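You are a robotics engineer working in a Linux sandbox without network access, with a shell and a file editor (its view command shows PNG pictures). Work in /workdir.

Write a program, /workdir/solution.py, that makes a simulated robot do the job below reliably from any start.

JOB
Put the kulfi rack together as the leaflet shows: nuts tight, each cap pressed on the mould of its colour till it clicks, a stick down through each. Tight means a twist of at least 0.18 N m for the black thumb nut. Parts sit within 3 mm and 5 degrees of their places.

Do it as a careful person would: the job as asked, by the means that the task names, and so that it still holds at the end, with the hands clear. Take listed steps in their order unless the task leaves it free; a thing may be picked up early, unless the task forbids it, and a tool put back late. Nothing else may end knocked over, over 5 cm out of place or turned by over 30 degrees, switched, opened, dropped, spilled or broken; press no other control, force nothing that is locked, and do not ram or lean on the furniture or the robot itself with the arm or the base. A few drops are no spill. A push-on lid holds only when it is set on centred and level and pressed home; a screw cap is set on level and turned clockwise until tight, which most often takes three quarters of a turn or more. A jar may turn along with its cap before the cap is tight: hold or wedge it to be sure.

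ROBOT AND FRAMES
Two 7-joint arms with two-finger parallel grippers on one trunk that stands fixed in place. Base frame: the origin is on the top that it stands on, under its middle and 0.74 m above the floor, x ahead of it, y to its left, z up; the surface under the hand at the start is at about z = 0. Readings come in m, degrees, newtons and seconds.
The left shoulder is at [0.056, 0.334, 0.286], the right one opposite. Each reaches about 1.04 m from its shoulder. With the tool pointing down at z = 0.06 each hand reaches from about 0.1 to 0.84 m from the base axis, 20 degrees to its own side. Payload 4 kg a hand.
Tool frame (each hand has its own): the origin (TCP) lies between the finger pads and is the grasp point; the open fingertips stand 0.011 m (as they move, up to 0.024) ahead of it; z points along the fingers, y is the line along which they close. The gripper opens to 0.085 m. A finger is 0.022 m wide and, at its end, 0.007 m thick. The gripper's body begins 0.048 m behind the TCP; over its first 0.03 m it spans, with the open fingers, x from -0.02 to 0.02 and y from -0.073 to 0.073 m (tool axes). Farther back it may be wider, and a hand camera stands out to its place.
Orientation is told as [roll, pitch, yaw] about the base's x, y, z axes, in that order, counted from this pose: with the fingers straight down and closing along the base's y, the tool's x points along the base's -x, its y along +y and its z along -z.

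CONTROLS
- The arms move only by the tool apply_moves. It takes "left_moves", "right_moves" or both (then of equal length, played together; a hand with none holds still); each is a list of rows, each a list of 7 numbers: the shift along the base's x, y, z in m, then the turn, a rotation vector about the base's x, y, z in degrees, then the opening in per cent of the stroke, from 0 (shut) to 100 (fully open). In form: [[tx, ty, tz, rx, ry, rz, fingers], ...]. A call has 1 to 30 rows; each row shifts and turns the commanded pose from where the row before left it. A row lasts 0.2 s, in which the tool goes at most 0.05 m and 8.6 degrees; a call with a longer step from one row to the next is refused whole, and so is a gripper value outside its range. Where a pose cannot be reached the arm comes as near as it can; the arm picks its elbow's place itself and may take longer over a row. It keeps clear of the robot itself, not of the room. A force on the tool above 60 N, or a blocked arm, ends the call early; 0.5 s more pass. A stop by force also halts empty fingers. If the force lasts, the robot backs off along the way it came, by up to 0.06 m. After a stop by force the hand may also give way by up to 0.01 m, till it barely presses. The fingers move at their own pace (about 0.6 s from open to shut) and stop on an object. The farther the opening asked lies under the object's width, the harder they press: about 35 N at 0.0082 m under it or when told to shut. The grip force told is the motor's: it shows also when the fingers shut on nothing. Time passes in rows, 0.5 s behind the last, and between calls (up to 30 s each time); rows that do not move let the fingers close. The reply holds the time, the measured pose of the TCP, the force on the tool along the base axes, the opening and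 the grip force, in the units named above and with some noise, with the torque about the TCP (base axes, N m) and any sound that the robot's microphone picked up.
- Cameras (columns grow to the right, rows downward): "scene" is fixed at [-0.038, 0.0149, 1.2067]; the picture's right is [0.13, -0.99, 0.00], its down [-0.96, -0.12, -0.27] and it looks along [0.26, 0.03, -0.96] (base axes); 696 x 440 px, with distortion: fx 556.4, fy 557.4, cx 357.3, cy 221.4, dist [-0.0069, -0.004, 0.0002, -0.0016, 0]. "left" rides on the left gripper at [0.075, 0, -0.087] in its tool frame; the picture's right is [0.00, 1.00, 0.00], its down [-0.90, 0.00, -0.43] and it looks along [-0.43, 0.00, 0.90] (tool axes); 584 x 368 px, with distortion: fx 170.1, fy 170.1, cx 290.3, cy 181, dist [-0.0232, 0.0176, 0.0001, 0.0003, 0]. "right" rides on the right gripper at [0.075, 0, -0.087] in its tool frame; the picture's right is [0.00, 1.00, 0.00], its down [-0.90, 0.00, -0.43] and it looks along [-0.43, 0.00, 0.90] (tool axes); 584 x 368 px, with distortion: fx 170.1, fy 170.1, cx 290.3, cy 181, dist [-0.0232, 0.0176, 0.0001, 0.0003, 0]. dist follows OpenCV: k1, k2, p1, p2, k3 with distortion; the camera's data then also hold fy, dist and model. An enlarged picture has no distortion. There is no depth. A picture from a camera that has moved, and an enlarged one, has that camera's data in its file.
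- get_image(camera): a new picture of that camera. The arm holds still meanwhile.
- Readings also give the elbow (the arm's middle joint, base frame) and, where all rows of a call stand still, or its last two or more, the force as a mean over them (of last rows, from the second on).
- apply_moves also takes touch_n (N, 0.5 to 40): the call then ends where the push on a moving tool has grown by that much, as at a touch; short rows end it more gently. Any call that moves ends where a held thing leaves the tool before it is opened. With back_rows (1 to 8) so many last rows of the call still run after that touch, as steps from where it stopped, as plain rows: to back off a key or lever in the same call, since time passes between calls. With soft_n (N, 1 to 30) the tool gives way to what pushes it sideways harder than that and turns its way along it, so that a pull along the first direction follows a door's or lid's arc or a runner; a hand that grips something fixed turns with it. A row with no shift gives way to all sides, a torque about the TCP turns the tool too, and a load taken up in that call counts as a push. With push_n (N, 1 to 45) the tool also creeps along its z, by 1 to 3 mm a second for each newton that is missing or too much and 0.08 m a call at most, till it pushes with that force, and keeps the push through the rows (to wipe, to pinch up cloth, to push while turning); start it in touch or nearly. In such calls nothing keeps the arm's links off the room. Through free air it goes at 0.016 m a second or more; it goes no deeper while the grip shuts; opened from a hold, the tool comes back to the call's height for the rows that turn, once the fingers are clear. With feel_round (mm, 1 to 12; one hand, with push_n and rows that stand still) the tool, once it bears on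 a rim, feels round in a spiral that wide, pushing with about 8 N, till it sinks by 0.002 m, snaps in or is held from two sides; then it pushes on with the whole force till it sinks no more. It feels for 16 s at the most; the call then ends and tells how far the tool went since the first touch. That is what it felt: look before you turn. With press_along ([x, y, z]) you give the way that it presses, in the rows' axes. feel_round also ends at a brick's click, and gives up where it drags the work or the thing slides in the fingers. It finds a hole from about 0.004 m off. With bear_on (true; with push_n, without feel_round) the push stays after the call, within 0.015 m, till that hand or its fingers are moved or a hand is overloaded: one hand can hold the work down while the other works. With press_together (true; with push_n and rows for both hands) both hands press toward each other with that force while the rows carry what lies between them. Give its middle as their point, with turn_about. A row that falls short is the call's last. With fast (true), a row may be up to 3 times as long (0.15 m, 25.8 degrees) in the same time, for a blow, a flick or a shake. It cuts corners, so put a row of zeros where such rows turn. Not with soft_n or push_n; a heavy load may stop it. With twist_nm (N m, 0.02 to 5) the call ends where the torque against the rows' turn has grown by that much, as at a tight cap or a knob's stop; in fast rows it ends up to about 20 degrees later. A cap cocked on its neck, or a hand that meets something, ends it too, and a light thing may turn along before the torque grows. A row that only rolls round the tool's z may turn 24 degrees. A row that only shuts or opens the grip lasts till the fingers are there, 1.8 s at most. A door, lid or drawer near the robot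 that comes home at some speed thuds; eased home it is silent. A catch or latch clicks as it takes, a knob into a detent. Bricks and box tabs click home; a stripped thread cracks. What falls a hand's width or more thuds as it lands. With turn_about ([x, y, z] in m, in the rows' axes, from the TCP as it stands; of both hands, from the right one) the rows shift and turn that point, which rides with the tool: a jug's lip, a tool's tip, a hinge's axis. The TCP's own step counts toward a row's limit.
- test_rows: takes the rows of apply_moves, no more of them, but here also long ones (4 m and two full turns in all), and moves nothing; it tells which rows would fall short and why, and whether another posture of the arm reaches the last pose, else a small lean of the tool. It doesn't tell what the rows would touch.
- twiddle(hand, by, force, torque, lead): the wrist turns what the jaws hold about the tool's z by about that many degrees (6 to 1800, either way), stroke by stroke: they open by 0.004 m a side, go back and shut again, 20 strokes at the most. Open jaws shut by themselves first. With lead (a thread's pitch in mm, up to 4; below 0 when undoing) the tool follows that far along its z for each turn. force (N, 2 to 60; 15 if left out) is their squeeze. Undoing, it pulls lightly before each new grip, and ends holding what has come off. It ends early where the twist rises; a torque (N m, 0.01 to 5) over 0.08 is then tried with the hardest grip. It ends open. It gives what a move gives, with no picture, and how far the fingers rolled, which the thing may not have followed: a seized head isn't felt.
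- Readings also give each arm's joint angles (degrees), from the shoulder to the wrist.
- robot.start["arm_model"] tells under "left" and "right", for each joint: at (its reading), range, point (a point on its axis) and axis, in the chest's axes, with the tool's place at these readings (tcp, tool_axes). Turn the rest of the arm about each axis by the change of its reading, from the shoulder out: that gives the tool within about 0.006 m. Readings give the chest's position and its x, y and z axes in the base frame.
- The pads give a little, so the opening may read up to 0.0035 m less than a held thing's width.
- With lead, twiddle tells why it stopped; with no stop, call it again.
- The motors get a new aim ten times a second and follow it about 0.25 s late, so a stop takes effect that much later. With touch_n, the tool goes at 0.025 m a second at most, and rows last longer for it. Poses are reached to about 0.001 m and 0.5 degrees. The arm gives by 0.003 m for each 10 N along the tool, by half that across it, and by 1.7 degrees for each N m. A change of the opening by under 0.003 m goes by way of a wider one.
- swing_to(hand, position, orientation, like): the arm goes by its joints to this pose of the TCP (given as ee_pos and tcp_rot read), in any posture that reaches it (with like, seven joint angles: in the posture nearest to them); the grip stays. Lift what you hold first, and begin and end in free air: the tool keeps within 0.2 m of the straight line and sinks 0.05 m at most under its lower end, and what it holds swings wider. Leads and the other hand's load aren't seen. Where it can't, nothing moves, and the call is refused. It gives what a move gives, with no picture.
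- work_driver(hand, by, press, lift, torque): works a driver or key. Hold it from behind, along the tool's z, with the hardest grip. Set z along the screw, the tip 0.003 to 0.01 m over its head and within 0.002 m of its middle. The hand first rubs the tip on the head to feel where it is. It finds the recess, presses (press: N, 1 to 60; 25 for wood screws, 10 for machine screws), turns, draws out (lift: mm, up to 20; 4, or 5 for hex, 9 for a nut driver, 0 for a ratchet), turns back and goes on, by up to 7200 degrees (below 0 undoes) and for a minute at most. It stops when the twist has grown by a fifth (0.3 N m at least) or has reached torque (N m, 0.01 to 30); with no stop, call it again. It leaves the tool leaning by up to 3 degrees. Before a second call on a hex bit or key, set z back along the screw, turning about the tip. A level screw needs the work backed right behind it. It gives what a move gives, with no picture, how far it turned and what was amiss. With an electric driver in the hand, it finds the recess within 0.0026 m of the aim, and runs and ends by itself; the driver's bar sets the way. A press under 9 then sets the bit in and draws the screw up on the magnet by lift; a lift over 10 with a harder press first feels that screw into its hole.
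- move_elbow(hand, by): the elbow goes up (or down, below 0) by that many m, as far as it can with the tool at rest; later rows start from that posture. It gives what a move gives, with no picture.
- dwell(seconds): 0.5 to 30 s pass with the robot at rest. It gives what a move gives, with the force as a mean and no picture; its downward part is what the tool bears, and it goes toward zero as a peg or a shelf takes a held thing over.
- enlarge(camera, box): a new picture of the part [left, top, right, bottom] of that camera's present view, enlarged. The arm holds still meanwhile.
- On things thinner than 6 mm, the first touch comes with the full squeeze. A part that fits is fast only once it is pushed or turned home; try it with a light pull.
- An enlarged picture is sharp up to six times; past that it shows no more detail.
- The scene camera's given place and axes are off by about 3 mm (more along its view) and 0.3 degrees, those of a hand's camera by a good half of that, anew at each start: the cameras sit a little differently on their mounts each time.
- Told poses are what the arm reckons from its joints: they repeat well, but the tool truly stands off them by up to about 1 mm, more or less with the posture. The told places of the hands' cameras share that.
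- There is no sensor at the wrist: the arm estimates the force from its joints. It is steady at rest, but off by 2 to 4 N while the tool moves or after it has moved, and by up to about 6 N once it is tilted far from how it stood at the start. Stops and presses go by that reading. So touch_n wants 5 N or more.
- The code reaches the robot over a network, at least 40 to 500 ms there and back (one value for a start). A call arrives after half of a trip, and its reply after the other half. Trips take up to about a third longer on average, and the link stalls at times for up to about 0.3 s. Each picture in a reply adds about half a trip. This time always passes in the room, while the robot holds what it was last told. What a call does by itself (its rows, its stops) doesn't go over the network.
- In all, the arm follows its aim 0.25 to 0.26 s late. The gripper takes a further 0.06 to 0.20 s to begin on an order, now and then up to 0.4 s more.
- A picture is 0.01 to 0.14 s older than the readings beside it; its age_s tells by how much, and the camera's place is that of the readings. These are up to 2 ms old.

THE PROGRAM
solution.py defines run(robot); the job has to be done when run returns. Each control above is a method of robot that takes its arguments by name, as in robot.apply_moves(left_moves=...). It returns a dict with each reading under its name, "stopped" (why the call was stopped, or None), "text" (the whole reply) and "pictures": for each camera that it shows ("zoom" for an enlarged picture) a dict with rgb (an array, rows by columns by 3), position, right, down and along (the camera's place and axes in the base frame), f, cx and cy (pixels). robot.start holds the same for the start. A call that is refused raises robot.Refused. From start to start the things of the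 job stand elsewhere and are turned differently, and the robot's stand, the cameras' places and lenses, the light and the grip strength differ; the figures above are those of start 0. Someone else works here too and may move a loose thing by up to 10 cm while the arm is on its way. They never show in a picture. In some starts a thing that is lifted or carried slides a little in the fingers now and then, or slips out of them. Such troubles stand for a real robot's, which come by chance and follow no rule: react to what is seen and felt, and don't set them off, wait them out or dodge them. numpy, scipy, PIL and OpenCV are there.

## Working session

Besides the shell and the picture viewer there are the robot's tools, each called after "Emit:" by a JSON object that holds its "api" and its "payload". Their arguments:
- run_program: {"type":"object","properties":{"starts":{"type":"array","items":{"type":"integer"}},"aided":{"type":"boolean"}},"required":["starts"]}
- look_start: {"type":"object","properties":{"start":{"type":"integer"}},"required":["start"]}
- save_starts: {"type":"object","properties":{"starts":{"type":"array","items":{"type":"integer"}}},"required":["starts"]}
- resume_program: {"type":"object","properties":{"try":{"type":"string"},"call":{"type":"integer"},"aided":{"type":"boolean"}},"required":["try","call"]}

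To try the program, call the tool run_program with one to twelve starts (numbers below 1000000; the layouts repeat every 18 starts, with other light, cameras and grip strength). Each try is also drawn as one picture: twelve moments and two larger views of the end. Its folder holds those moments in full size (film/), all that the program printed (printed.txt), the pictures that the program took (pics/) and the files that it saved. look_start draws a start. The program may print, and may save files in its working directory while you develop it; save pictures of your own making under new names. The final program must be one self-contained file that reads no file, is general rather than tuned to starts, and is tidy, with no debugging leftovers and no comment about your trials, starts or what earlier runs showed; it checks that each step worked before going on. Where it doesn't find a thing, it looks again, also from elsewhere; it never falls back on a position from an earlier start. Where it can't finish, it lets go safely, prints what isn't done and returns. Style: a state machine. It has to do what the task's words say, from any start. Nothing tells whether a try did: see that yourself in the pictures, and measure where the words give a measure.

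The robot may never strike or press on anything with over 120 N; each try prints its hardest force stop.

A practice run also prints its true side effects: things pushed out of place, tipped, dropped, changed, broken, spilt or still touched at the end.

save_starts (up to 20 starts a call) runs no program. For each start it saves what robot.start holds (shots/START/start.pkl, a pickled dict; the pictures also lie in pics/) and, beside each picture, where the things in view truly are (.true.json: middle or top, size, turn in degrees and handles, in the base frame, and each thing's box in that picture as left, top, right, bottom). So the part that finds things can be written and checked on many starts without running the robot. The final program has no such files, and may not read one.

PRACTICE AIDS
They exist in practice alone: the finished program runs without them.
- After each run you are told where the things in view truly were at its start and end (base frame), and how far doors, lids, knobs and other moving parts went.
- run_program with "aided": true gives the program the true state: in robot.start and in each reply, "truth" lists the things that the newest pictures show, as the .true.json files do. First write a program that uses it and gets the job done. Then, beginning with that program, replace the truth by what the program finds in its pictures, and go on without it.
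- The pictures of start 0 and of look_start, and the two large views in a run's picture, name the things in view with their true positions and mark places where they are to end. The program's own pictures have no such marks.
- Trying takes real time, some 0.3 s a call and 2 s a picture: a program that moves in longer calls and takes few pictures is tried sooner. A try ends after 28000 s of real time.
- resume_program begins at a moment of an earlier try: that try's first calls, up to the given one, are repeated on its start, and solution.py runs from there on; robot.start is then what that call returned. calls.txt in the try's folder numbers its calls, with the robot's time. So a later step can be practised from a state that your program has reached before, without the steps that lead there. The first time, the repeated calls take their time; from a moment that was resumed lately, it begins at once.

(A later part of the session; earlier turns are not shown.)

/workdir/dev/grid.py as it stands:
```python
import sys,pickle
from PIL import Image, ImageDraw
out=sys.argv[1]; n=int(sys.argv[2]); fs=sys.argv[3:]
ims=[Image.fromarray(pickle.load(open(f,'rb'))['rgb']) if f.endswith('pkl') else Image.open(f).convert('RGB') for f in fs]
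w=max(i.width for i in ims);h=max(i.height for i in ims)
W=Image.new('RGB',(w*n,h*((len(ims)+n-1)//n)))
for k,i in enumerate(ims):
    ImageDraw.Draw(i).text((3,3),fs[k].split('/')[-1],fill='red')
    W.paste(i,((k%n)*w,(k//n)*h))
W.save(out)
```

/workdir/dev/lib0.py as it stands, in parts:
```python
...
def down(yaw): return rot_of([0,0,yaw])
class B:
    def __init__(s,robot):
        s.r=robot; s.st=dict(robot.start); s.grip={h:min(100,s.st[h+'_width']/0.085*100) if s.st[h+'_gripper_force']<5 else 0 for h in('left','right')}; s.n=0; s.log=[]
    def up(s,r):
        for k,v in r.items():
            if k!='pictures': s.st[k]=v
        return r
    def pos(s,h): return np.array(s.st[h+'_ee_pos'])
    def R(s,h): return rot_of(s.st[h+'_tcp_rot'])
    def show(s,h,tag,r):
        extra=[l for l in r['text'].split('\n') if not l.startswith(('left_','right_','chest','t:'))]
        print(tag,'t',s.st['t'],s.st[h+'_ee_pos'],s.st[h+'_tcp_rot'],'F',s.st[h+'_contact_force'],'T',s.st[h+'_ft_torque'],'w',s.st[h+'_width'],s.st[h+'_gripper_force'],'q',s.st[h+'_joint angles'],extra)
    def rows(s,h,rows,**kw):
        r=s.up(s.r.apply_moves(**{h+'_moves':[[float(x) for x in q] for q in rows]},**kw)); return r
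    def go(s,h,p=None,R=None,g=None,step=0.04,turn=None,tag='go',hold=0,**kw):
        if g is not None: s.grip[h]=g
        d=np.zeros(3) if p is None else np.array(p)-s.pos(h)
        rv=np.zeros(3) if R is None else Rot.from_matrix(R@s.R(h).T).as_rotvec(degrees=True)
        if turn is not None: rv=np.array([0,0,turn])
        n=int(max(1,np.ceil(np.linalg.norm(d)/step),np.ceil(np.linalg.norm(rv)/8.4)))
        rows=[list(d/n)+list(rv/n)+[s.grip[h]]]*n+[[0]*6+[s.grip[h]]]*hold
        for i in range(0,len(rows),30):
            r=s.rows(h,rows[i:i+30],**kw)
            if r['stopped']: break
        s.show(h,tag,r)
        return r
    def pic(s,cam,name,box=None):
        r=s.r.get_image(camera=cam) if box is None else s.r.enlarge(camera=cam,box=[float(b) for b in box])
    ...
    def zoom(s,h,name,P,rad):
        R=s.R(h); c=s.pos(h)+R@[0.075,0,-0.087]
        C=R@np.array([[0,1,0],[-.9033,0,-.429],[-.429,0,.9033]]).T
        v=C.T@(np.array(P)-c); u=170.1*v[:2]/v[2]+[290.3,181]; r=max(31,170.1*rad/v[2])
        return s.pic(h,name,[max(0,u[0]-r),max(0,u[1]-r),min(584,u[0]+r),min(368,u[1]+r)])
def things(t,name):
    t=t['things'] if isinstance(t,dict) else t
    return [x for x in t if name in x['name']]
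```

View /workdir/dev/g.png

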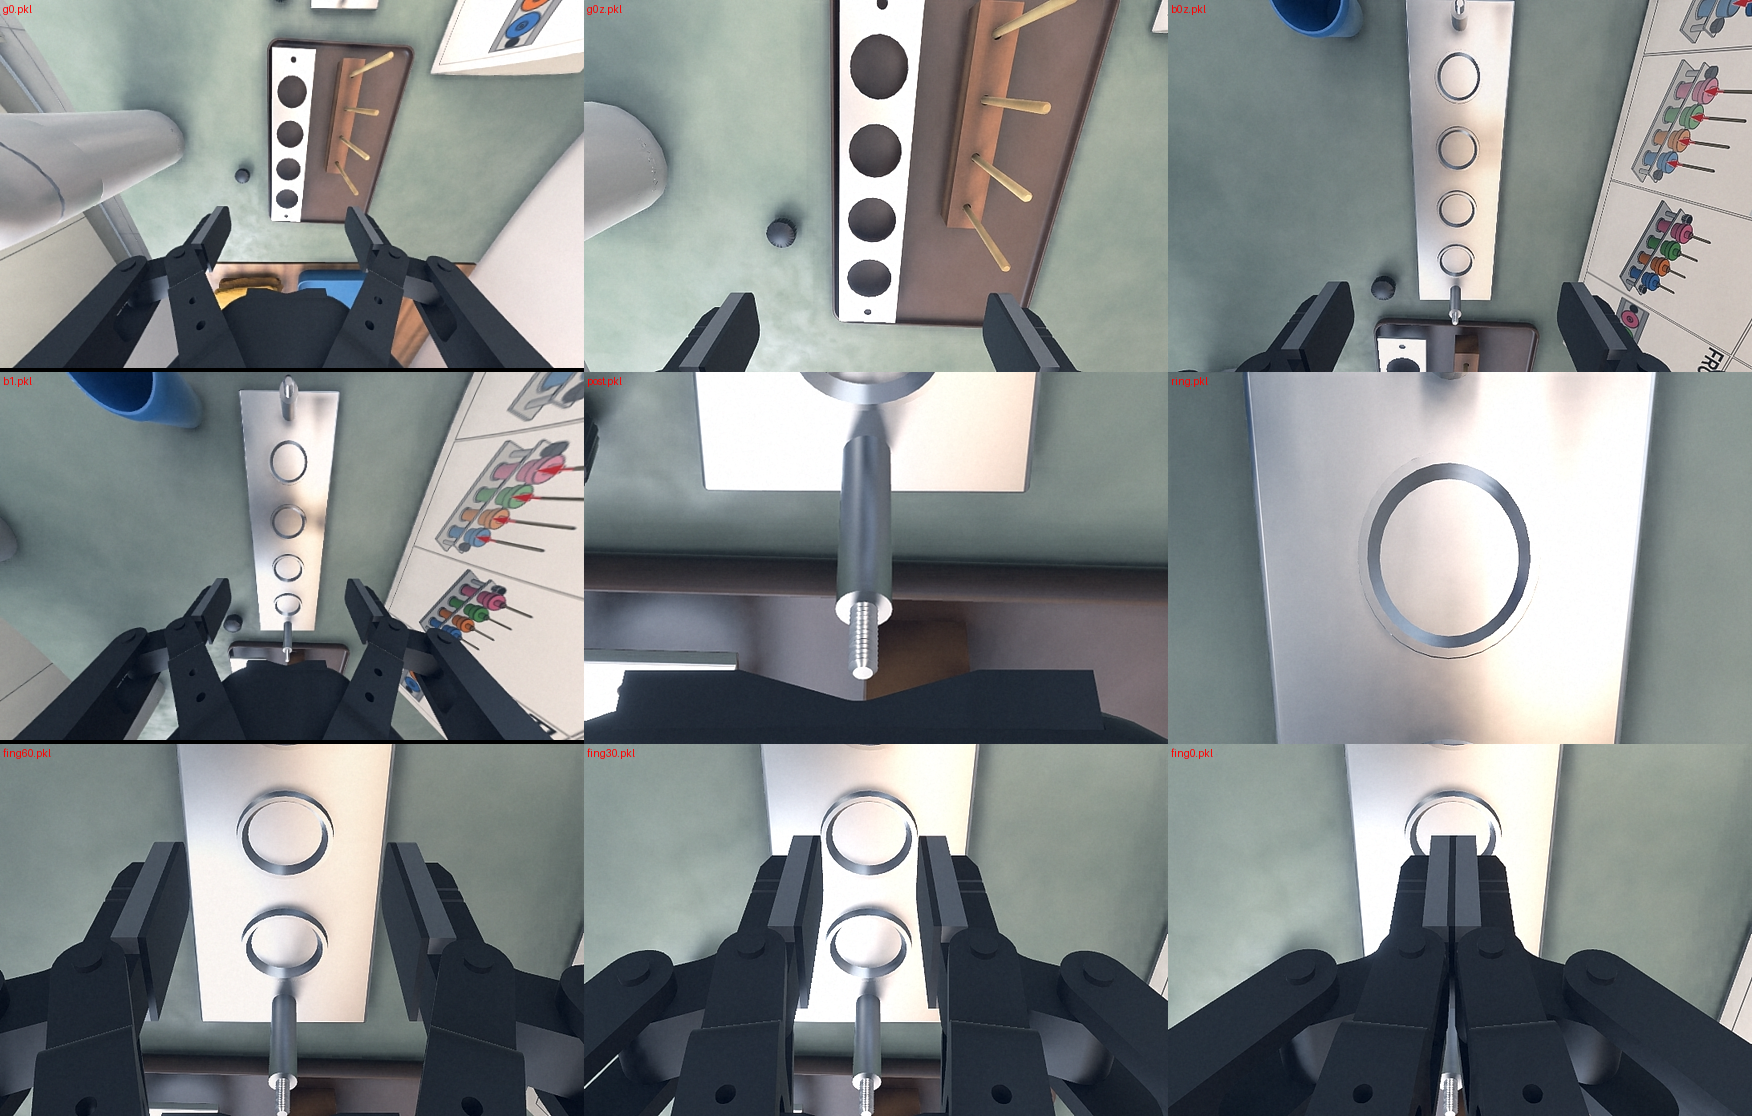

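```bash
cd /workdir; python3 - <<'E'
import json,pickle,numpy as np
def L(s):
    T={}
    for c in ['scene','left','right']:
        for t in json.load(open(f'/workdir/shots/{s}/pics/000_{c}.true.json'))['things']:
            T[(t['name'],tuple(t['centre']))]=t
    return T
for s in (0,4,9,10,12,14,15,16,17):
    a,b=L(s),L(s+18); print(s,[x[0][:9]+str(x[1]) for x in set(a)-set(b)],[x[0][:9]+str(x[1]) for x in set(b)-set(a)])
E
cat dev/lib0.py > solution.py; cat >> solution.py <<'E'
def run(robot):
    b=B(robot); h='right'
    rng=np.random.default_rng(0)
    cp=b.pos(h); cR=b.R(h)
    def step(d,rv=(0,0,0),n=1,hold=0,tag=''):
        nonlocal cp,cR
        d=np.array(d,float); rv=np.array(rv,float)
        b.rows(h,[list(d/n)+list(rv/n)+[100]]*n+[[0]*6+[100]]*hold)
        cp=cp+d; cR=Rot.from_rotvec(rv,degrees=True).as_matrix()@cR
        print(tag,np.round(d*1000,1),np.round(rv,1),'err',np.round((b.pos(h)-cp)*1000,1),np.round(Rot.from_matrix(b.R(h)@cR.T).as_rotvec(degrees=True),1))
    step([-0.1,0.1,-0.08],[0,0,-90],12)
    step([0,0,0])
    for k in range(4):
        d=rng.uniform(-.05,.05,3); step(d,n=3); step(-d,n=3)
    for k in range(3): step([0,0,-0.02],n=2)
    for k in range(3): step([0,0,-0.003],n=2)
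    for k in range(8): step([0,0.0003,0])
    for k in range(8): step([0,-0.0003,0])
    for k in range(5): step([0.0005,0,0])
    for k in range(5): step([-0.0005,0,0])
    for k in range(4): step([0,0,0],[0,0,0.15])
    for k in range(4): step([0,0,0],[0,0,-0.15])
    step([0,0,0],hold=10)
    step([0,0,0.03],n=15);step([0,0,-0.03],n=15)
E
```

```text
0 ['bamboo st(0.349, -0.359, 0.069)', 'black thu(0.491, -0.551, 0.009)'] ['bamboo st(0.349, -0.36, 0.069)', 'black thu(0.49, -0.551, 0.009)']
4 ['bamboo st(0.305, -0.454, 0.069)'] ['leaflet(0.544, -0.14, 0.133)']
9 ['black thu(0.489, -0.353, 0.009)'] ['black thu(0.489, -0.354, 0.009)']
10 ['black thu(0.504, -0.434, 0.009)'] ['black thu(0.505, -0.434, 0.009)']
12 ['green kul(0.365, 0.514, 0.035)', 'blue kulf(0.266, 0.102, 0.035)'] ['green kul(0.364, 0.514, 0.035)', 'blue kulf(0.265, 0.102, 0.035)']
14 ['green kul(0.396, 0.387, 0.035)', 'green mou(0.168, -0.239, 0.012)', 'pink kulf(0.295, 0.168, 0.039)'] ['pink kulf(0.296, 0.168, 0.039)', 'green mou(0.167, -0.239, 0.012)', 'green kul(0.397, 0.387, 0.035)']
15 ['holed gui(0.238, -0.404, 0.022)', 'orange mo(0.153, 0.39, 0.012)', 'green kul(0.303, 0.45, 0.035)', 'black thu(0.138, -0.364, 0.009)'] ['leaflet(0.566, -0.064, 0.133)', 'orange mo(0.154, 0.39, 0.012)', 'holed gui(0.237, -0.404, 0.022)', 'green kul(0.304, 0.45, 0.035)']
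16 ['orange ku(0.507, 0.286, 0.035)', 'bamboo st(0.346, -0.328, 0.069)', 'black thu(0.463, -0.659, 0.009)', 'kulfi rac(0.305, -0.111, 0.031)', 'pink moul(0.501, 0.177, 0.012)'] ['bamboo st(0.347, -0.328, 0.069)', 'orange ku(0.507, 0.287, 0.035)', 'kulfi rac(0.306, -0.111, 0.031)', 'pink moul(0.501, 0.178, 0.012)', 'black thu(0.463, -0.658, 0.009)']
17 ['black thu(0.439, -0.52, 0.009)', 'pink moul(0.043, 0.214, 0.012)'] ['pink moul(0.042, 0.214, 0.012)', 'black thu(0.44, -0.519, 0.009)']
```

Emit:
{"api": "run_program", "payload": {"starts": [12]}}

```text
start 12: the program ran to its end; ended at 69 s after 53 calls; force stops 0; side effects: none; picture: runs/006_start12/film.png
truly, at the start (base frame, m): kulfi rack base middle [0.354, -0.027, 0.031], turned -91.0 degrees; holed guide middle [0.284, -0.347, 0.022], turned -92.0 degrees; pink kulfi mould middle [0.103, 0.219, 0.035], turned 70.0 degrees; bamboo stick middle [0.363, -0.24, 0.069], turned -92.0 degrees; green kulfi mould middle [0.365, 0.514, 0.035], turned 15.0 degrees; bamboo stick middle [0.361, -0.28, 0.069], turned -92.0 degrees; orange kulfi mould middle [0.278, 0.32, 0.039], turned 176.0 degrees; bamboo stick middle [0.36, -0.32, 0.069], turned -92.0 degrees; blue kulfi mould middle [0.266, 0.102, 0.035], turned -6.0 degrees; bamboo stick middle [0.358, -0.36, 0.069], turned -92.0 degrees; black thumb nut middle [0.272, -0.148, 0.009], turned -59.0 degrees; black thumb nut middle [0.2, -0.393, 0.009], turned -13.0 degrees; pink mould cap middle [0.304, 0.245, 0.016], turned -8.0 degrees; green mould cap middle [0.508, 0.238, 0.012], turned -62.0 degrees; orange mould cap middle [0.592, 0.387, 0.012], turned -23.0 degrees; blue mould cap middle [0.186, 0.266, 0.012], turned 166.0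 degrees
truly, at the end (base frame, m): kulfi rack base middle [0.354, -0.027, 0.031], turned -91.0 degrees; holed guide middle [0.284, -0.347, 0.022], turned -92.0 degrees; pink kulfi mould middle [0.103, 0.219, 0.035], turned 70.0 degrees; bamboo stick middle [0.363, -0.24, 0.069], turned -92.0 degrees; green kulfi mould middle [0.365, 0.514, 0.035], turned 15.0 degrees; bamboo stick middle [0.361, -0.28, 0.069], turned -92.0 degrees; orange kulfi mould middle [0.278, 0.32, 0.039], turned 176.0 degrees; bamboo stick middle [0.36, -0.32, 0.069], turned -92.0 degrees; blue kulfi mould middle [0.266, 0.102, 0.035], turned -6.0 degrees; bamboo stick middle [0.358, -0.36, 0.069], turned -92.0 degrees; black thumb nut middle [0.272, -0.148, 0.009], turned -59.0 degrees; black thumb nut middle [0.2, -0.393, 0.009], turned -13.0 degrees; pink mould cap middle [0.304, 0.245, 0.016], turned -8.0 degrees; green mould cap middle [0.508, 0.238, 0.012], turned -62.0 degrees; orange mould cap middle [0.592, 0.387, 0.012], turned -23.0 degrees; blue mould cap middle [0.186, 0.266, 0.012], turned 166.0 degrees
[ 0.   0.1 -0.1]
 [ 0.  0. -3.] [0. 0. 0.] err [ 0.1  0.1 -0.3] [ 0.   0.1 -0.1]
 [0.  0.3 0. ] [0. 0. 0.] err [ 0.2 -0.2 -0. ] [ 0.   0.1 -0.1]
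 [0.  0.3 0. ] [0. 0. 0.] err [ 0.1 -0.5 -0.1] [ 0.   0.1 -0.1]
 [0.  0.3 0. ] [0. 0. 0.] err [ 0.2 -0.8 -0.1] [ 0.   0.1 -0.1]
 [0.  0.3 0. ] [0. 0. 0.] err [ 0.2 -0.1 -0.4] [ 0.   0.1 -0.1]
 [0.  0.3 0. ] [0. 0. 0.] err [ 0.2 -0.4 -0.4] [ 0.   0.1 -0.1]
 [0.  0.3 0. ] [0. 0. 0.] err [ 0.2 -0.7 -0.4] [ 0.   0.1 -0.1]
 [0.  0.3 0. ] [0. 0. 0.] err [ 0.2 -1.  -0.4] [ 0.   0.1 -0.1]
 [0.  0.3 0. ] [0. 0. 0.] err [-0.1 -0.2 -0.3] [ 0.   0.1 -0.1]
 [ 0.  -0.3  0. ] [0. 0. 0.] err [-0.1  0.1 -0.2] [ 0.   0.1 -0.1]
 [ 0.  -0.3  0. ] [0. 0. 0.] err [ 0.2 -0.6 -0.3] [ 0.   0.1 -0.1]
 [ 0.  -0.3  0. ] [0. 0. 0.] err [ 0.2 -0.3 -0.3] [ 0.   0.1 -0.1]
 [ 0.  -0.3  0. ] [0. 0. 0.] err [ 0.2  0.  -0.3] [ 0.   0.1 -0.1]
 [ 0.  -0.3  0. ] [0. 0. 0.] err [ 0.3 -0.7 -0.5] [-0.   0.1 -0. ]
 [ 0.  -0.3  0. ] [0. 0. 0.] err [ 0.2 -0.5 -0.4] [ 0.   0.1 -0.1]
 [ 0.  -0.3  0. ] [0. 0. 0.] err [ 0.2 -0.2 -0.4] [ 0.   0.1 -0.1]
 [ 0.  -0.3  0. ] [0. 0. 0.] err [ 0.2  0.1 -0.4] [ 0.   0.1 -0.1]
 [0.5 0.  0. ] [0. 0. 0.] err [-0.3  0.1 -0.4] [ 0.   0.1 -0.1]
 [0.5 0.  0. ] [0. 0. 0.] err [ 0.2 -0.6 -0.4] [ 0.   0.1 -0.1]
 [0.5 0.  0. ] [0. 0. 0.] err [ 0.6 -0.6 -0.5] [ 0.   0.1 -0.1]
 [0.5 0.  0. ] [0. 0. 0.] err [ 0.1 -0.5 -0.5] [ 0.   0.1 -0.1]
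 [0.5 0.  0. ] [0. 0. 0.] err [ 0.6 -0.4 -0.5] [ 0.   0.1 -0.1]
 [-0.5  0.   0. ] [0. 0. 0.] err [ 0.1 -0.4 -0.6] [ 0.   0.1 -0.1]
 [-0.5  0.   0. ] [0. 0. 0.] err [ 0.7 -0.4 -0.6] [ 0.   0.1 -0.1]
 [-0.5  0.   0. ] [0. 0. 0.] err [ 0.2 -0.5 -0.5] [ 0.   0.1 -0.1]
 [-0.5  0.   0. ] [0. 0. 0.] err [ 0.7 -0.6 -0.5] [ 0.   0.1 -0.1]
 [-0.5  0.   0. ] [0. 0. 0.] err [ 0.1 -0.5 -0.6] [ 0.   0.1 -0.1]
 [0. 0. 0.] [0.  0.  0.2] err [ 0.1 -0.6 -0.6] [-0.   0.1 -0.2]
 [0. 0. 0.] [0.  0.  0.2] err [ 0.2 -0.6 -0.6] [-0.   0.1  0.2]
 [0. 0. 0.] [0.  0.  0.2] err [ 0.1 -0.6 -0.6] [-0.   0.1 -0. ]
 [0. 0. 0.] [0.  0.  0.2] err [ 0.1 -0.6 -0.6] [-0.   0.1 -0.2]
 [0. 0. 0.] [ 0.   0.  -0.2] err [ 0.1 -0.5 -0.6] [-0.   0.1 -0. ]
 [0. 0. 0.] [ 0.   0.  -0.2] err [ 0.1 -0.6 -0.6] [-0.   0.1  0.1]
 [0. 0. 0.] [ 0.   0.  -0.2] err [ 0.1 -0.5 -0.6] [-0.   0.1  0.2]
 [0. 0. 0.] [ 0.   0.  -0.2] err [ 0.1 -0.5 -0.7] [ 0.   0.1 -0.1]
 [0. 0. 0.] [0. 0. 0.] err [ 0.2 -0.5 -0.6] [ 0.   0.1 -0.1]
 [ 0.  0. 30.] [0. 0. 0.] err [ 0.4 -0.5 -0.8] [ 0.   0.1 -0.1]
 [  0.   0. -30.] [0. 0. 0.] err [ 0.4 -1.  -0.5] [ 0.   0.1 -0.1]
```

```bash
cd /workdir; cat $(ls -d runs/*/ | tail -1)printed.txt | head -24
```

```text
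 [-100.  100.  -80.] [  0.   0. -90.] err [-0.1 -0.3 -0.5] [-0.1  0.1 -0.2]
 [0. 0. 0.] [0. 0. 0.] err [ 0.2 -0.3 -0.2] [ 0.   0.1 -0.1]
 [ 13.7 -23.  -45.9] [0. 0. 0.] err [ 0.  -1.2 -1.2] [ 0.   0.2 -0.1]
 [-13.7  23.   45.9] [0. 0. 0.] err [-0.5 -0.5 -0.5] [0. 0. 0.]
 [-48.3  31.3  41.3] [0. 0. 0.] err [-0.2 -0.3 -0.1] [ 0.   0.  -0.1]
 [ 48.3 -31.3 -41.3] [0. 0. 0.] err [ 0.2 -0.7 -0.5] [-0.   0.2 -0. ]
 [10.7 22.9  4.4] [0. 0. 0.] err [ 0.4 -0.  -0.1] [-0.   0.1 -0. ]
 [-10.7 -22.9  -4.4] [0. 0. 0.] err [-0.1 -0.5 -0.6] [0.1 0.1 0. ]
 [ 43.5  31.6 -49.7] [0. 0. 0.] err [ 0.7 -0.4 -0.9] [-0.1  0.2 -0.1]
 [-43.5 -31.6  49.7] [0. 0. 0.] err [ 0.  -0.6 -0.8] [ 0.1 -0.  -0.1]
 [  0.   0. -20.] [0. 0. 0.] err [ 0.3 -0.2 -0.4] [-0.1  0.2 -0. ]
 [  0.   0. -20.] [0. 0. 0.] err [ 0.4 -0.1 -0.8] [-0.1  0.2 -0.1]
 [  0.   0. -20.] [0. 0. 0.] err [ 0.3  0.2 -0.2] [-0.   0.1 -0. ]
 [ 0.  0. -3.] [0. 0. 0.] err [ 0.2 -0.2 -0.6] [ 0.   0.1 -0.1]
 [ 0.  0. -3.] [0. 0. 0.] err [ 0.2  0.1 -0.2] [ 0.   0.1 -0.1]
 [ 0.  0. -3.] [0. 0. 0.] err [ 0.1  0.1 -0.3] [ 0.   0.1 -0.1]
 [0.  0.3 0. ] [0. 0. 0.] err [ 0.2 -0.2 -0. ] [ 0.   0.1 -0.1]
 [0.  0.3 0. ] [0. 0. 0.] err [ 0.1 -0.5 -0.1] [ 0.   0.1 -0.1]
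 [0.  0.3 0. ] [0. 0. 0.] err [ 0.2 -0.8 -0.1] [ 0.   0.1 -0.1]
 [0.  0.3 0. ] [0. 0. 0.] err [ 0.2 -0.1 -0.4] [ 0.   0.1 -0.1]
 [0.  0.3 0. ] [0. 0. 0.] err [ 0.2 -0.4 -0.4] [ 0.   0.1 -0.1]
 [0.  0.3 0. ] [0. 0. 0.] err [ 0.2 -0.7 -0.4] [ 0.   0.1 -0.1]
 [0.  0.3 0. ] [0. 0. 0.] err [ 0.2 -1.  -0.4] [ 0.   0.1 -0.1]
 [0.  0.3 0. ] [0. 0. 0.] err [-0.1 -0.2 -0.3] [ 0.   0.1 -0.1]
```

```bash
cd /workdir
python3 - <<'E'
s=open('/workdir/dev/lib0.py').read()
s=s.replace("s.n=0; s.log=[]","s.n=0; s.log=[]; s.cp={h:s.pos(h) for h in s.grip}; s.cR={h:s.R(h) for h in s.grip}")
s=s.replace("np.array(p)-s.pos(h)","np.array(p)-s.cp[h]").replace("R@s.R(h).T","R@s.cR[h].T")
s=s.replace("        s.show(h,tag,r)\n        return r\n    def pic","""        s.cp[h]=s.cp[h]+d; s.cR[h]=Rot.from_rotvec(rv,degrees=True).as_matrix()@s.cR[h]
        if r['stopped'] or 'push_n' in kw or 'soft_n' in kw: s.sync(h)
        if tag: s.show(h,tag,r)
        return r
    def sync(s,h): s.cp[h]=s.pos(h); s.cR[h]=s.R(h)
    def fine(s,h,p,R,tol=0.0004,tag='fine'):
        s.go(h,p,R,tag='')
        for k in range(8):
            e=np.array(p)-s.pos(h); rv=Rot.from_matrix(R@s.R(h).T).as_rotvec(degrees=True)
            if np.linalg.norm(e[:2])<tol and np.linalg.norm(rv)<0.2: break
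            s.go(h,s.cp[h]+0.6*e,Rot.from_rotvec(rv*0.6,degrees=True).as_matrix()@s.cR[h],tag='')
        print(tag,k,np.round(e*1000,1),np.round(rv,1),s.st[h+'_contact_force'])
    def tr(s,name,cam='scene'):
        r=s.r.get_image(camera=cam); o=things(r['truth'],name); print('  TRUE',[(t['centre'],t['yaw'],t['tilt'],t['foot_top_z']) for t in o]); return o
    def pic""")
s=s.replace("'chest','t:'","'chest','t:','right joints','left joints'").replace("'q',s.st[h+'_joint angles'],","")
open('/workdir/dev/lib0.py','w').write(s)
E
cat dev/lib0.py > solution.py; cat >> solution.py <<'E'
def run(robot):
    b=B(robot); T=robot.start['truth']; h='right'
    base=things(T,'base')[0]; g=things(T,'guide')[0]
    b.go('left',[0.35,0.4,0.3],tag='')
    gx,gy,_=g['centre']; R=down(g['yaw'])
    b.go(h,[gx,gy,0.22],R,g=82,tag='')
    b.fine(h,[gx,gy,0.06],R)
    b.go(h,[gx,gy,0.035],R,touch_n=6,tag='down')
    b.go(h,g=0,tag='grip')
    b.pic(h,'a1')
    b.go(h,[gx,gy,0.06],R,step=0.01,tag='lift')
    b.go(h,[gx,gy,0.2],R,tag='lift')
    b.pic(h,'a2'); b.tr('guide')
    bx,by,_=base['centre']; R=down(base['yaw'])
    b.go(h,[bx,by,0.2],R,tag='')
    b.fine(h,[bx,by,0.083],R)
    b.pic(h,'a3'); b.tr('guide')
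    b.go(h,[bx,by,0.05],R,touch_n=6,tag='place')
    b.tr('guide',h)
    if b.pos(h)[2]>0.07:
        b.go(h,push_n=8,feel_round=3,hold=2,tag='feel')
    b.go(h,g=82,tag='open')
    b.go(h,[bx,by,0.2],R,tag='')
    b.pic(h,'a4'); b.tr('guide',h); b.tr('base',h)
    n=things(T,'nut')[0]; nx,ny,_=n['centre']
    b.go(h,[nx,ny,0.2],R,g=55,tag='')
    b.fine(h,[nx,ny,0.06],R)
    b.zoom(h,'n0',n['centre'],0.02)
    b.go(h,[nx,ny,0.030],R,touch_n=6,tag='down')
    b.go(h,g=0,tag='grip')
    b.go(h,[nx,ny,0.13],R,tag='lift')
    b.zoom(h,'n1',b.pos(h)-[0,0,0.02],0.02)
    a=np.radians(base['yaw']); P=np.array([bx,by])+0.123*np.array([np.cos(a),np.sin(a)])
    b.go(h,[*P,0.13],R,tag='')
    b.fine(h,[*P,0.097],R)
    b.zoom(h,'n2',b.pos(h)-[0,0,0.03],0.02)
    b.go(h,[*P,0.07],R,touch_n=5,step=0.002,tag='touch')
    b.zoom(h,'n3',b.pos(h)-[0,0,0.03],0.02); b.tr('nut',h)
    for k in range(3):
        r=b.up(robot.twiddle(hand=h,by=1800,force=20,torque=0.25,lead=1.0)); b.show(h,'tw',r); b.tr('nut',h); b.tr('base',h)
        if r['stopped']: break
    b.zoom(h,'n4',b.pos(h)-[0,0,0.03],0.02)
E
```

```text
(no output)
```

Emit:
{"api": "run_program", "payload": {"starts": [12], "aided": true}}

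```text
start 12: the program ran to its end; ended at 86 s after 53 calls; force stops 0; side effects: none; picture: runs/007_start12/film.png
truly, at the start (base frame, m): kulfi rack base middle [0.354, -0.027, 0.031], turned -91.0 degrees; holed guide middle [0.284, -0.347, 0.022], turned -92.0 degrees; pink kulfi mould middle [0.103, 0.219, 0.035], turned 70.0 degrees; bamboo stick middle [0.363, -0.24, 0.069], turned -92.0 degrees; green kulfi mould middle [0.365, 0.514, 0.035], turned 15.0 degrees; bamboo stick middle [0.361, -0.28, 0.069], turned -92.0 degrees; orange kulfi mould middle [0.278, 0.32, 0.039], turned 176.0 degrees; bamboo stick middle [0.36, -0.32, 0.069], turned -92.0 degrees; blue kulfi mould middle [0.266, 0.102, 0.035], turned -6.0 degrees; bamboo stick middle [0.358, -0.36, 0.069], turned -92.0 degrees; black thumb nut middle [0.272, -0.148, 0.009], turned -59.0 degrees; black thumb nut middle [0.2, -0.393, 0.009], turned -13.0 degrees; pink mould cap middle [0.304, 0.245, 0.016], turned -8.0 degrees; green mould cap middle [0.508, 0.238, 0.012], turned -62.0 degrees; orange mould cap middle [0.592, 0.387, 0.012], turned -23.0 degrees; blue mould cap middle [0.186, 0.266, 0.012], turned 166.0 degrees
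truly, at the end (base frame, m): kulfi rack base middle [0.354, -0.027, 0.031], turned -91.0 degrees; holed guide middle [0.245, -0.345, 0.015], turned -92.0 degrees; pink kulfi mould middle [0.103, 0.219, 0.035], turned 70.0 degrees; bamboo stick middle [0.363, -0.24, 0.069], turned -93.0 degrees; green kulfi mould middle [0.365, 0.514, 0.035], turned 15.0 degrees; bamboo stick middle [0.361, -0.28, 0.069], turned -93.0 degrees; orange kulfi mould middle [0.278, 0.32, 0.039], turned 176.0 degrees; bamboo stick middle [0.361, -0.32, 0.069], turned -92.0 degrees; blue kulfi mould middle [0.266, 0.102, 0.035], turned -6.0 degrees; bamboo stick middle [0.358, -0.36, 0.069], turned -92.0 degrees; black thumb nut middle [0.358, -0.116, 0.018], turned 91.0 degrees; black thumb nut middle [0.2, -0.393, 0.009], turned -13.0 degrees; pink mould cap middle [0.304, 0.245, 0.016], turned -8.0 degrees; green mould cap middle [0.508, 0.238, 0.012], turned -62.0 degrees; orange mould cap middle [0.592, 0.387, 0.012], turned -23.0 degrees; blue mould cap middle [0.186, 0.266, 0.012], turned 166.0 degrees
fine 1 [-0.1  0.1  0. ] [ 0.   0.1 -0.1] [-1.1, 1.4, 0.5]
down t 10.6 [0.2677, -0.3465, 0.042] [-3.1, -0.4, -90.6] F [-0.5, 1.8, 0.2] T [-0.23, -0.17, 0.06] w 0.0701 0.1 ["stopped in row 1 (right hand): the force on the tool changed by as much as was asked; the commanded pose now lies on the row's line, as far along as the tool got"]
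grip t 12.2 [0.2676, -0.3459, 0.0479] [-3.2, -0.3, -90.5] F [-1.2, 1.1, 18.8] T [-0.27, -0.02, 0.06] w 0.0 31.6 []
lift t 14.2 [0.2841, -0.3468, 0.06] [-0.4, -0.2, -91.7] F [-0.7, 1.3, 0.8] T [-0.35, -0.06, 0.05] w 0.0 31.7 []
lift t 15.8 [0.2842, -0.3468, 0.2007] [-0.2, -0.2, -91.7] F [-0.4, -0.4, -0.5] T [0.02, -0.06, 0.13] w 0.0 32.0 []
  TRUE [([0.245, -0.345, 0.015], -92.0, 27, [0.0, 0.029])]
fine 7 [-0.2  1.1 -0.2] [ 0.1 -0.1 -0.1] [0.3, 0.9, 0.2]
  TRUE [([0.245, -0.345, 0.015], -92.0, 27, [0.0, 0.029])]
place t 32.3 [0.3538, -0.0265, 0.0502] [-0.2, 0.0, -90.9] F [0.3, 0.0, 0.8] T [-0.08, 0.12, 0.05] w 0.0 31.8 []
  TRUE [([0.245, -0.345, 0.015], -92.0, 27, [0.0, 0.029])]
open t 34.4 [0.3541, -0.0264, 0.0505] [-0.1, 0.0, -90.9] F [-0.2, 0.0, 0.8] T [-0.06, 0.0, 0.06] w 0.0704 0.0 []
  TRUE [([0.245, -0.345, 0.015], -92.0, 27, [0.0, 0.029])]
  TRUE [([0.354, -0.027, 0.031], -91.0, 0, [0.0, 0.063])]
fine 1 [ 0.  -0.4 -0.7] [-0.  -0.1 -0.1] [-0.7, 0.9, 0.6]
down t 44.9 [0.2722, -0.1478, 0.0304] [-0.2, 0.0, -90.9] F [0.4, -0.5, 2.3] T [-0.01, 0.06, 0.09] w 0.0474 0.0 []
grip t 46.9 [0.2723, -0.1477, 0.0307] [-0.1, 0.0, -90.9] F [-0.2, -0.2, 2.3] T [-0.07, -0.11, 0.04] w 0.0259 42.1 []
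lift t 48.3 [0.2716, -0.1468, 0.1301] [-0.1, 0.1, -91.0] F [1.0, 1.6, 0.2] T [-0.28, 0.17, -0.02] w 0.0259 42.0 []
fine 5 [ 0.2  0.3 -0.1] [-0.  -0.1 -0.1] [-1.2, 0.6, 1.0]
touch t 59.1 [0.352, -0.1492, 0.0931] [-0.1, 0.0, -90.9] F [-0.5, 1.8, 1.1] T [-0.25, 0.05, 0.14] w 0.0259 42.0 ["stopped in row 4 (right hand): the force on the tool changed by as much as was asked; the commanded pose now lies on the row's line, as far along as the tool got"]
  TRUE [([0.352, -0.15, 0.072], -59.0, 0, [0.063, 0.081]), ([0.2, -0.393, 0.009], -13.0, 0, [0.0, 0.018])]
tw t 84.9 [0.3507, -0.1497, 0.0902] [0.3, -0.2, 168.7] F [-0.8, 1.3, 1.0] T [-0.21, 0.01, -0.03] w 0.0 34.0 ['fingers rolled: 280.0', 'strokes: 2', 'stopped: the grip shut on nothing']
  TRUE [([0.358, -0.116, 0.018], 91.0, 172, [0.007, 0.029]), ([0.2, -0.393, 0.009], -13.0, 0, [0.0, 0.018])]
  TRUE [([0.354, -0.027, 0.031], -91.0, 0, [0.0, 0.063])]
```

```bash
cd /workdir; cd $(ls -d runs/*/ | tail -1); cat printed.txt | head -30;  python3 ../../dev/grid.py ../../dev/g.png 3 a?.pkl n?.pkl
```

```text
fine 1 [-0.1  0.1  0. ] [ 0.   0.1 -0.1] [-1.1, 1.4, 0.5]
down t 10.6 [0.2677, -0.3465, 0.042] [-3.1, -0.4, -90.6] F [-0.5, 1.8, 0.2] T [-0.23, -0.17, 0.06] w 0.0701 0.1 ["stopped in row 1 (right hand): the force on the tool changed by as much as was asked; the commanded pose now lies on the row's line, as far along as the tool got"]
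grip t 12.2 [0.2676, -0.3459, 0.0479] [-3.2, -0.3, -90.5] F [-1.2, 1.1, 18.8] T [-0.27, -0.02, 0.06] w 0.0 31.6 []
lift t 14.2 [0.2841, -0.3468, 0.06] [-0.4, -0.2, -91.7] F [-0.7, 1.3, 0.8] T [-0.35, -0.06, 0.05] w 0.0 31.7 []
lift t 15.8 [0.2842, -0.3468, 0.2007] [-0.2, -0.2, -91.7] F [-0.4, -0.4, -0.5] T [0.02, -0.06, 0.13] w 0.0 32.0 []
  TRUE [([0.245, -0.345, 0.015], -92.0, 27, [0.0, 0.029])]
fine 7 [-0.2  1.1 -0.2] [ 0.1 -0.1 -0.1] [0.3, 0.9, 0.2]
  TRUE [([0.245, -0.345, 0.015], -92.0, 27, [0.0, 0.029])]
place t 32.3 [0.3538, -0.0265, 0.0502] [-0.2, 0.0, -90.9] F [0.3, 0.0, 0.8] T [-0.08, 0.12, 0.05] w 0.0 31.8 []
  TRUE [([0.245, -0.345, 0.015], -92.0, 27, [0.0, 0.029])]
open t 34.4 [0.3541, -0.0264, 0.0505] [-0.1, 0.0, -90.9] F [-0.2, 0.0, 0.8] T [-0.06, 0.0, 0.06] w 0.0704 0.0 []
  TRUE [([0.245, -0.345, 0.015], -92.0, 27, [0.0, 0.029])]
  TRUE [([0.354, -0.027, 0.031], -91.0, 0, [0.0, 0.063])]
fine 1 [ 0.  -0.4 -0.7] [-0.  -0.1 -0.1] [-0.7, 0.9, 0.6]
down t 44.9 [0.2722, -0.1478, 0.0304] [-0.2, 0.0, -90.9] F [0.4, -0.5, 2.3] T [-0.01, 0.06, 0.09] w 0.0474 0.0 []
grip t 46.9 [0.2723, -0.1477, 0.0307] [-0.1, 0.0, -90.9] F [-0.2, -0.2, 2.3] T [-0.07, -0.11, 0.04] w 0.0259 42.1 []
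lift t 48.3 [0.2716, -0.1468, 0.1301] [-0.1, 0.1, -91.0] F [1.0, 1.6, 0.2] T [-0.28, 0.17, -0.02] w 0.0259 42.0 []
fine 5 [ 0.2  0.3 -0.1] [-0.  -0.1 -0.1] [-1.2, 0.6, 1.0]
touch t 59.1 [0.352, -0.1492, 0.0931] [-0.1, 0.0, -90.9] F [-0.5, 1.8, 1.1] T [-0.25, 0.05, 0.14] w 0.0259 42.0 ["stopped in row 4 (right hand): the force on the tool changed by as much as was asked; the commanded pose now lies on the row's line, as far along as the tool got"]
  TRUE [([0.352, -0.15, 0.072], -59.0, 0, [0.063, 0.081]), ([0.2, -0.393, 0.009], -13.0, 0, [0.0, 0.018])]
tw t 84.9 [0.3507, -0.1497, 0.0902] [0.3, -0.2, 168.7] F [-0.8, 1.3, 1.0] T [-0.21, 0.01, -0.03] w 0.0 34.0 ['fingers rolled: 280.0', 'strokes: 2', 'stopped: the grip shut on nothing']
  TRUE [([0.358, -0.116, 0.018], 91.0, 172, [0.007, 0.029]), ([0.2, -0.393, 0.009], -13.0, 0, [0.0, 0.018])]
  TRUE [([0.354, -0.027, 0.031], -91.0, 0, [0.0, 0.063])]
```

View /workdir/dev/g.png

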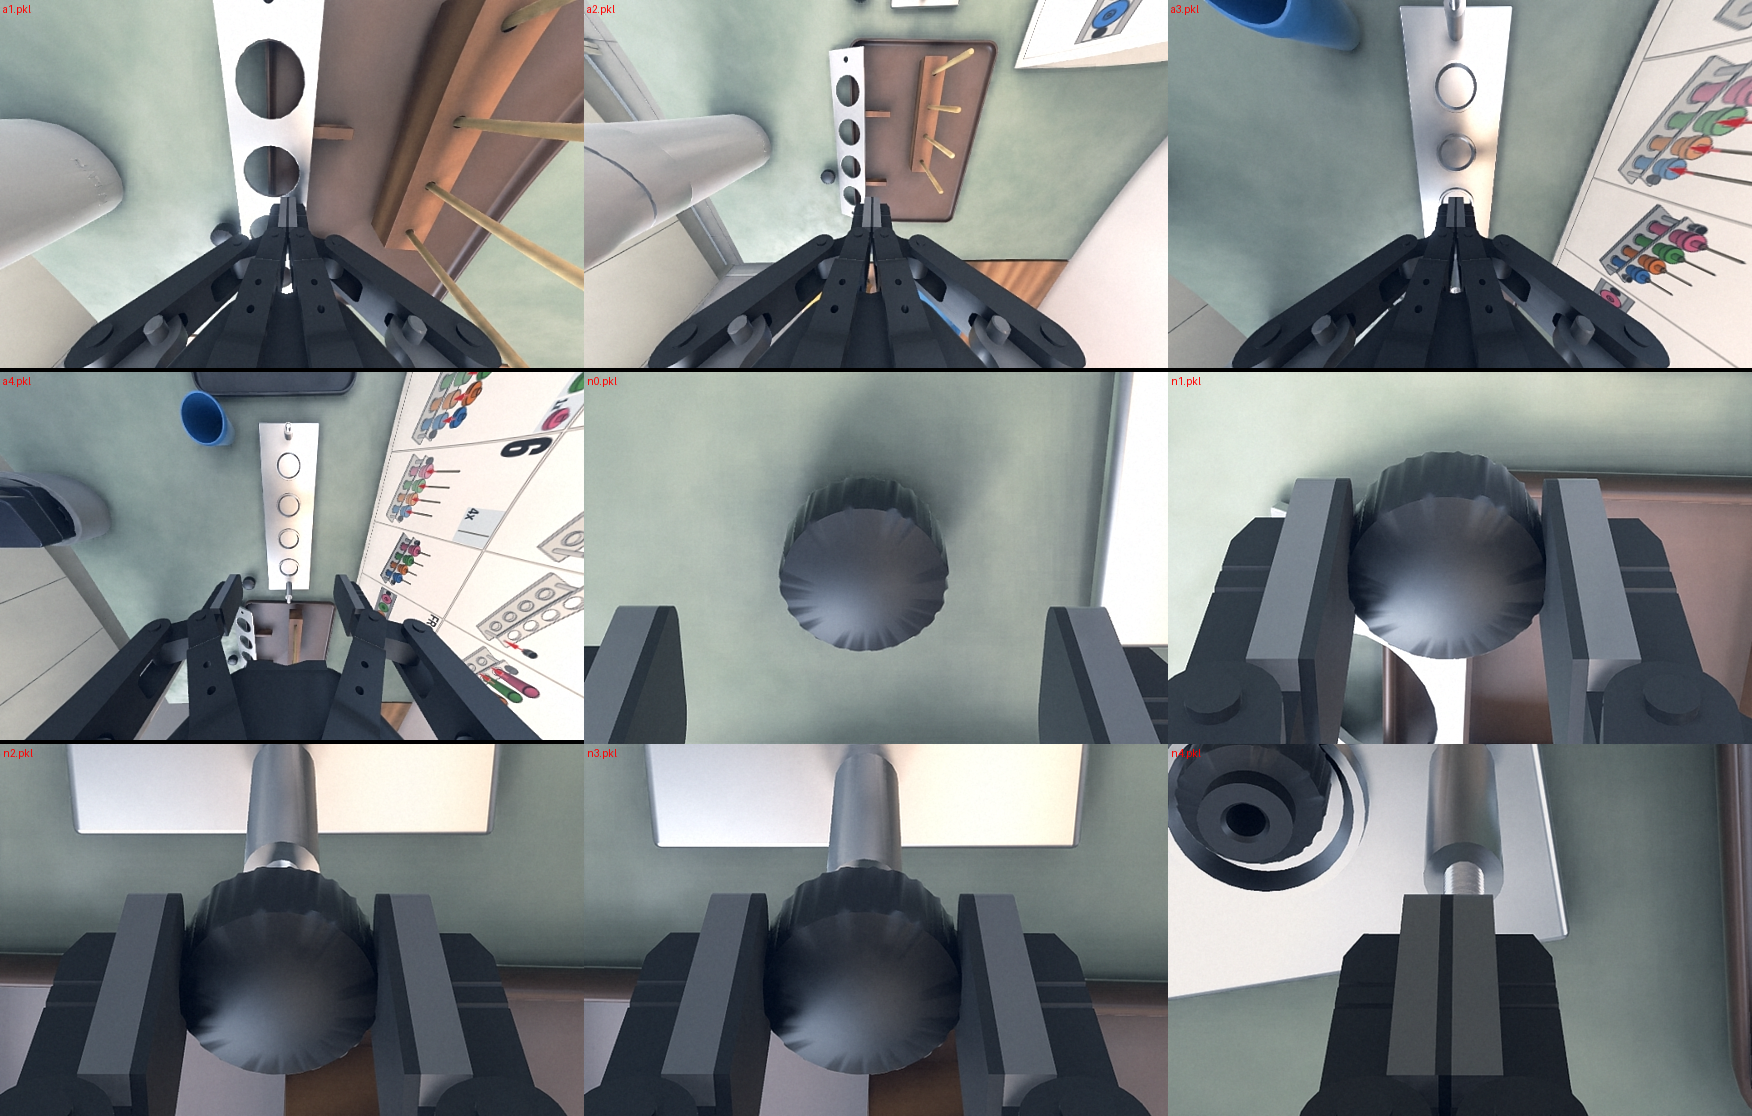

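```bash
cd /workdir; cat > dev/kin0.py <<'E'
import numpy as np,pickle
from scipy.spatial.transform import Rotation as Rot
d=pickle.load(open('/workdir/shots/12/start.pkl','rb'))
def chain(m,q):
    R=np.eye(3); t=np.zeros(3); P=[];A=[]
    for i in range(7):
        p=np.array(m['point'][i]); a=np.array(m['axis'][i]); a/=np.linalg.norm(a)
        P.append(R@p+t);A.append(R@a)
        Ri=Rot.from_rotvec(a*np.radians(q[i]-m['at'][i])).as_matrix()
        t=t+R@(p-Ri@p); R=R@Ri
    return np.array(P),np.array(A),R@m['tcp']+t,R@np.array(m['tool_axes']).T
np.set_printoptions(precision=4,suppress=True)
for h in('left','right'):
    m=d['arm_model'][h]
    P,A,t,R=chain(m,np.zeros(7)); print(h);print(np.c_[P,A],t,R)
    for q4 in(140,143,145):
        P,A,t,R=chain(m,[0,0,0,q4,0,0,0]); print(q4,np.linalg.norm(P[5]-P[1]))
print(chain(m,[-25.8, -2.5, -20.0, 131.1, -1.1, 51.2, 96.5])[2]+d['chest position'])
E
python3 dev/kin0.py
cat dev/lib0.py > solution.py; cat >> solution.py <<'E'
def run(robot):
    b=B(robot); h='right'
    print(b.st['right_ee_pos'],b.st['right_joint angles'])
    for dz in (0.005,0.01,0.015,0.02,0.025,0.03): print(dz,robot.test_rows(right_moves=[[0,0,-dz,0,0,0,82]])['text'])
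    b.pic(h,'a0')
    b.pic('scene','a1',[440,150,640,290])
E
head -12 runs/007_start12/calls.txt
```

```text
left
[[ 0.06    0.33   -0.1283  0.      0.     -1.    ]
 [ 0.0601  0.3354  0.     -0.0001  1.      0.    ]
 [ 0.06    0.3418  0.2104 -0.     -0.0001  1.    ]
 [ 0.0601  0.3354  0.4208 -0.0001  1.      0.0001]
 [ 0.0601  0.329   0.6291 -0.     -0.0001  1.    ]
 [ 0.06    0.3288  0.7351 -0.      1.      0.    ]
 [ 0.06    0.3286  0.9026 -0.     -0.0001  1.    ]] [0.06   0.3287 1.0446] [[-1.      0.0001 -0.    ]
 [-0.0001 -1.     -0.0001]
 [-0.     -0.0001  1.    ]]
140 0.27072505613911463
143 0.2543007888034571
145 0.24339344306916927
right
[[ 0.06   -0.33   -0.1283  0.      0.      1.    ]
 [ 0.06   -0.3354  0.     -0.      1.      0.    ]
 [ 0.06   -0.3418  0.2104 -0.0001 -0.     -1.    ]
 [ 0.06   -0.3354  0.4208 -0.0001  1.     -0.    ]
 [ 0.0601 -0.329   0.6292 -0.0001 -0.0001 -1.    ]
 [ 0.0601 -0.3289  0.7351 -0.0002  1.     -0.    ]
 [ 0.0601 -0.3287  0.9026 -0.0001  0.     -1.    ]] [ 0.0601 -0.3286  1.0446] [[-1.      0.      0.0001]
 [-0.     -1.     -0.    ]
 [ 0.0001 -0.      1.    ]]
140 0.2706940345148288
143 0.25427262342999
145 0.24336750741547827
[ 0.2834 -0.3474  0.1998]
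1 1.8 s apply_moves
2 4.8 s apply_moves
3 7.6 s apply_moves
4 8.6 s apply_moves
5 10.6 s apply_moves
6 12.2 s apply_moves
7 12.6 s get_image
8 14.2 s apply_moves
9 15.8 s apply_moves
10 16.1 s get_image
11 16.6 s get_image
12 19.5 s apply_moves
```

Emit:
{"api": "resume_program", "payload": {"try": "runs/007_start12", "call": 4, "aided": true}}

```text
start 12: the program ran to its end; ended at 12 s after 8 calls; force stops 0; side effects: none; picture: runs/008_start12/film.png
truly, at the start (base frame, m): kulfi rack base middle [0.354, -0.027, 0.031], turned -91.0 degrees; holed guide middle [0.284, -0.347, 0.022], turned -92.0 degrees; pink kulfi mould middle [0.103, 0.219, 0.035], turned 70.0 degrees; bamboo stick middle [0.363, -0.24, 0.069], turned -92.0 degrees; green kulfi mould middle [0.365, 0.514, 0.035], turned 15.0 degrees; bamboo stick middle [0.361, -0.28, 0.069], turned -92.0 degrees; orange kulfi mould middle [0.278, 0.32, 0.039], turned 176.0 degrees; bamboo stick middle [0.36, -0.32, 0.069], turned -92.0 degrees; blue kulfi mould middle [0.266, 0.102, 0.035], turned -6.0 degrees; bamboo stick middle [0.358, -0.36, 0.069], turned -92.0 degrees; black thumb nut middle [0.272, -0.148, 0.009], turned -59.0 degrees; black thumb nut middle [0.2, -0.393, 0.009], turned -13.0 degrees; pink mould cap middle [0.304, 0.245, 0.016], turned -8.0 degrees; green mould cap middle [0.508, 0.238, 0.012], turned -62.0 degrees; orange mould cap middle [0.592, 0.387, 0.012], turned -23.0 degrees; blue mould cap middle [0.186, 0.266, 0.012], turned 166.0 degrees
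truly, at the end (base frame, m): kulfi rack base middle [0.354, -0.027, 0.031], turned -91.0 degrees; holed guide middle [0.284, -0.347, 0.022], turned -92.0 degrees; pink kulfi mould middle [0.103, 0.219, 0.035], turned 70.0 degrees; bamboo stick middle [0.363, -0.24, 0.069], turned -92.0 degrees; green kulfi mould middle [0.365, 0.514, 0.035], turned 15.0 degrees; bamboo stick middle [0.361, -0.28, 0.069], turned -92.0 degrees; orange kulfi mould middle [0.278, 0.32, 0.039], turned 176.0 degrees; bamboo stick middle [0.36, -0.32, 0.069], turned -92.0 degrees; blue kulfi mould middle [0.266, 0.102, 0.035], turned -6.0 degrees; bamboo stick middle [0.358, -0.36, 0.069], turned -92.0 degrees; black thumb nut middle [0.272, -0.148, 0.009], turned -59.0 degrees; black thumb nut middle [0.2, -0.393, 0.009], turned -13.0 degrees; pink mould cap middle [0.304, 0.245, 0.016], turned -8.0 degrees; green mould cap middle [0.508, 0.238, 0.012], turned -62.0 degrees; orange mould cap middle [0.592, 0.387, 0.012], turned -23.0 degrees; blue mould cap middle [0.186, 0.266, 0.012], turned 166.0 degrees
[0.2838, -0.3472, 0.0598] [-23.7, 24.2, -24.3, 145.1, 38.3, 15.8, 52.2]
0.005 every row is in reach
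0.01 every row is in reach
0.015 every row is in reach
0.02 every row is in reach
0.025 every row is in reach
0.03 every row is in reach
```

```bash
cd /workdir; cd $(ls -d runs/*/ | tail -1); python3 ../../dev/grid.py ../../dev/g.png 2 a?.pkl
```

```text
(no output)
```

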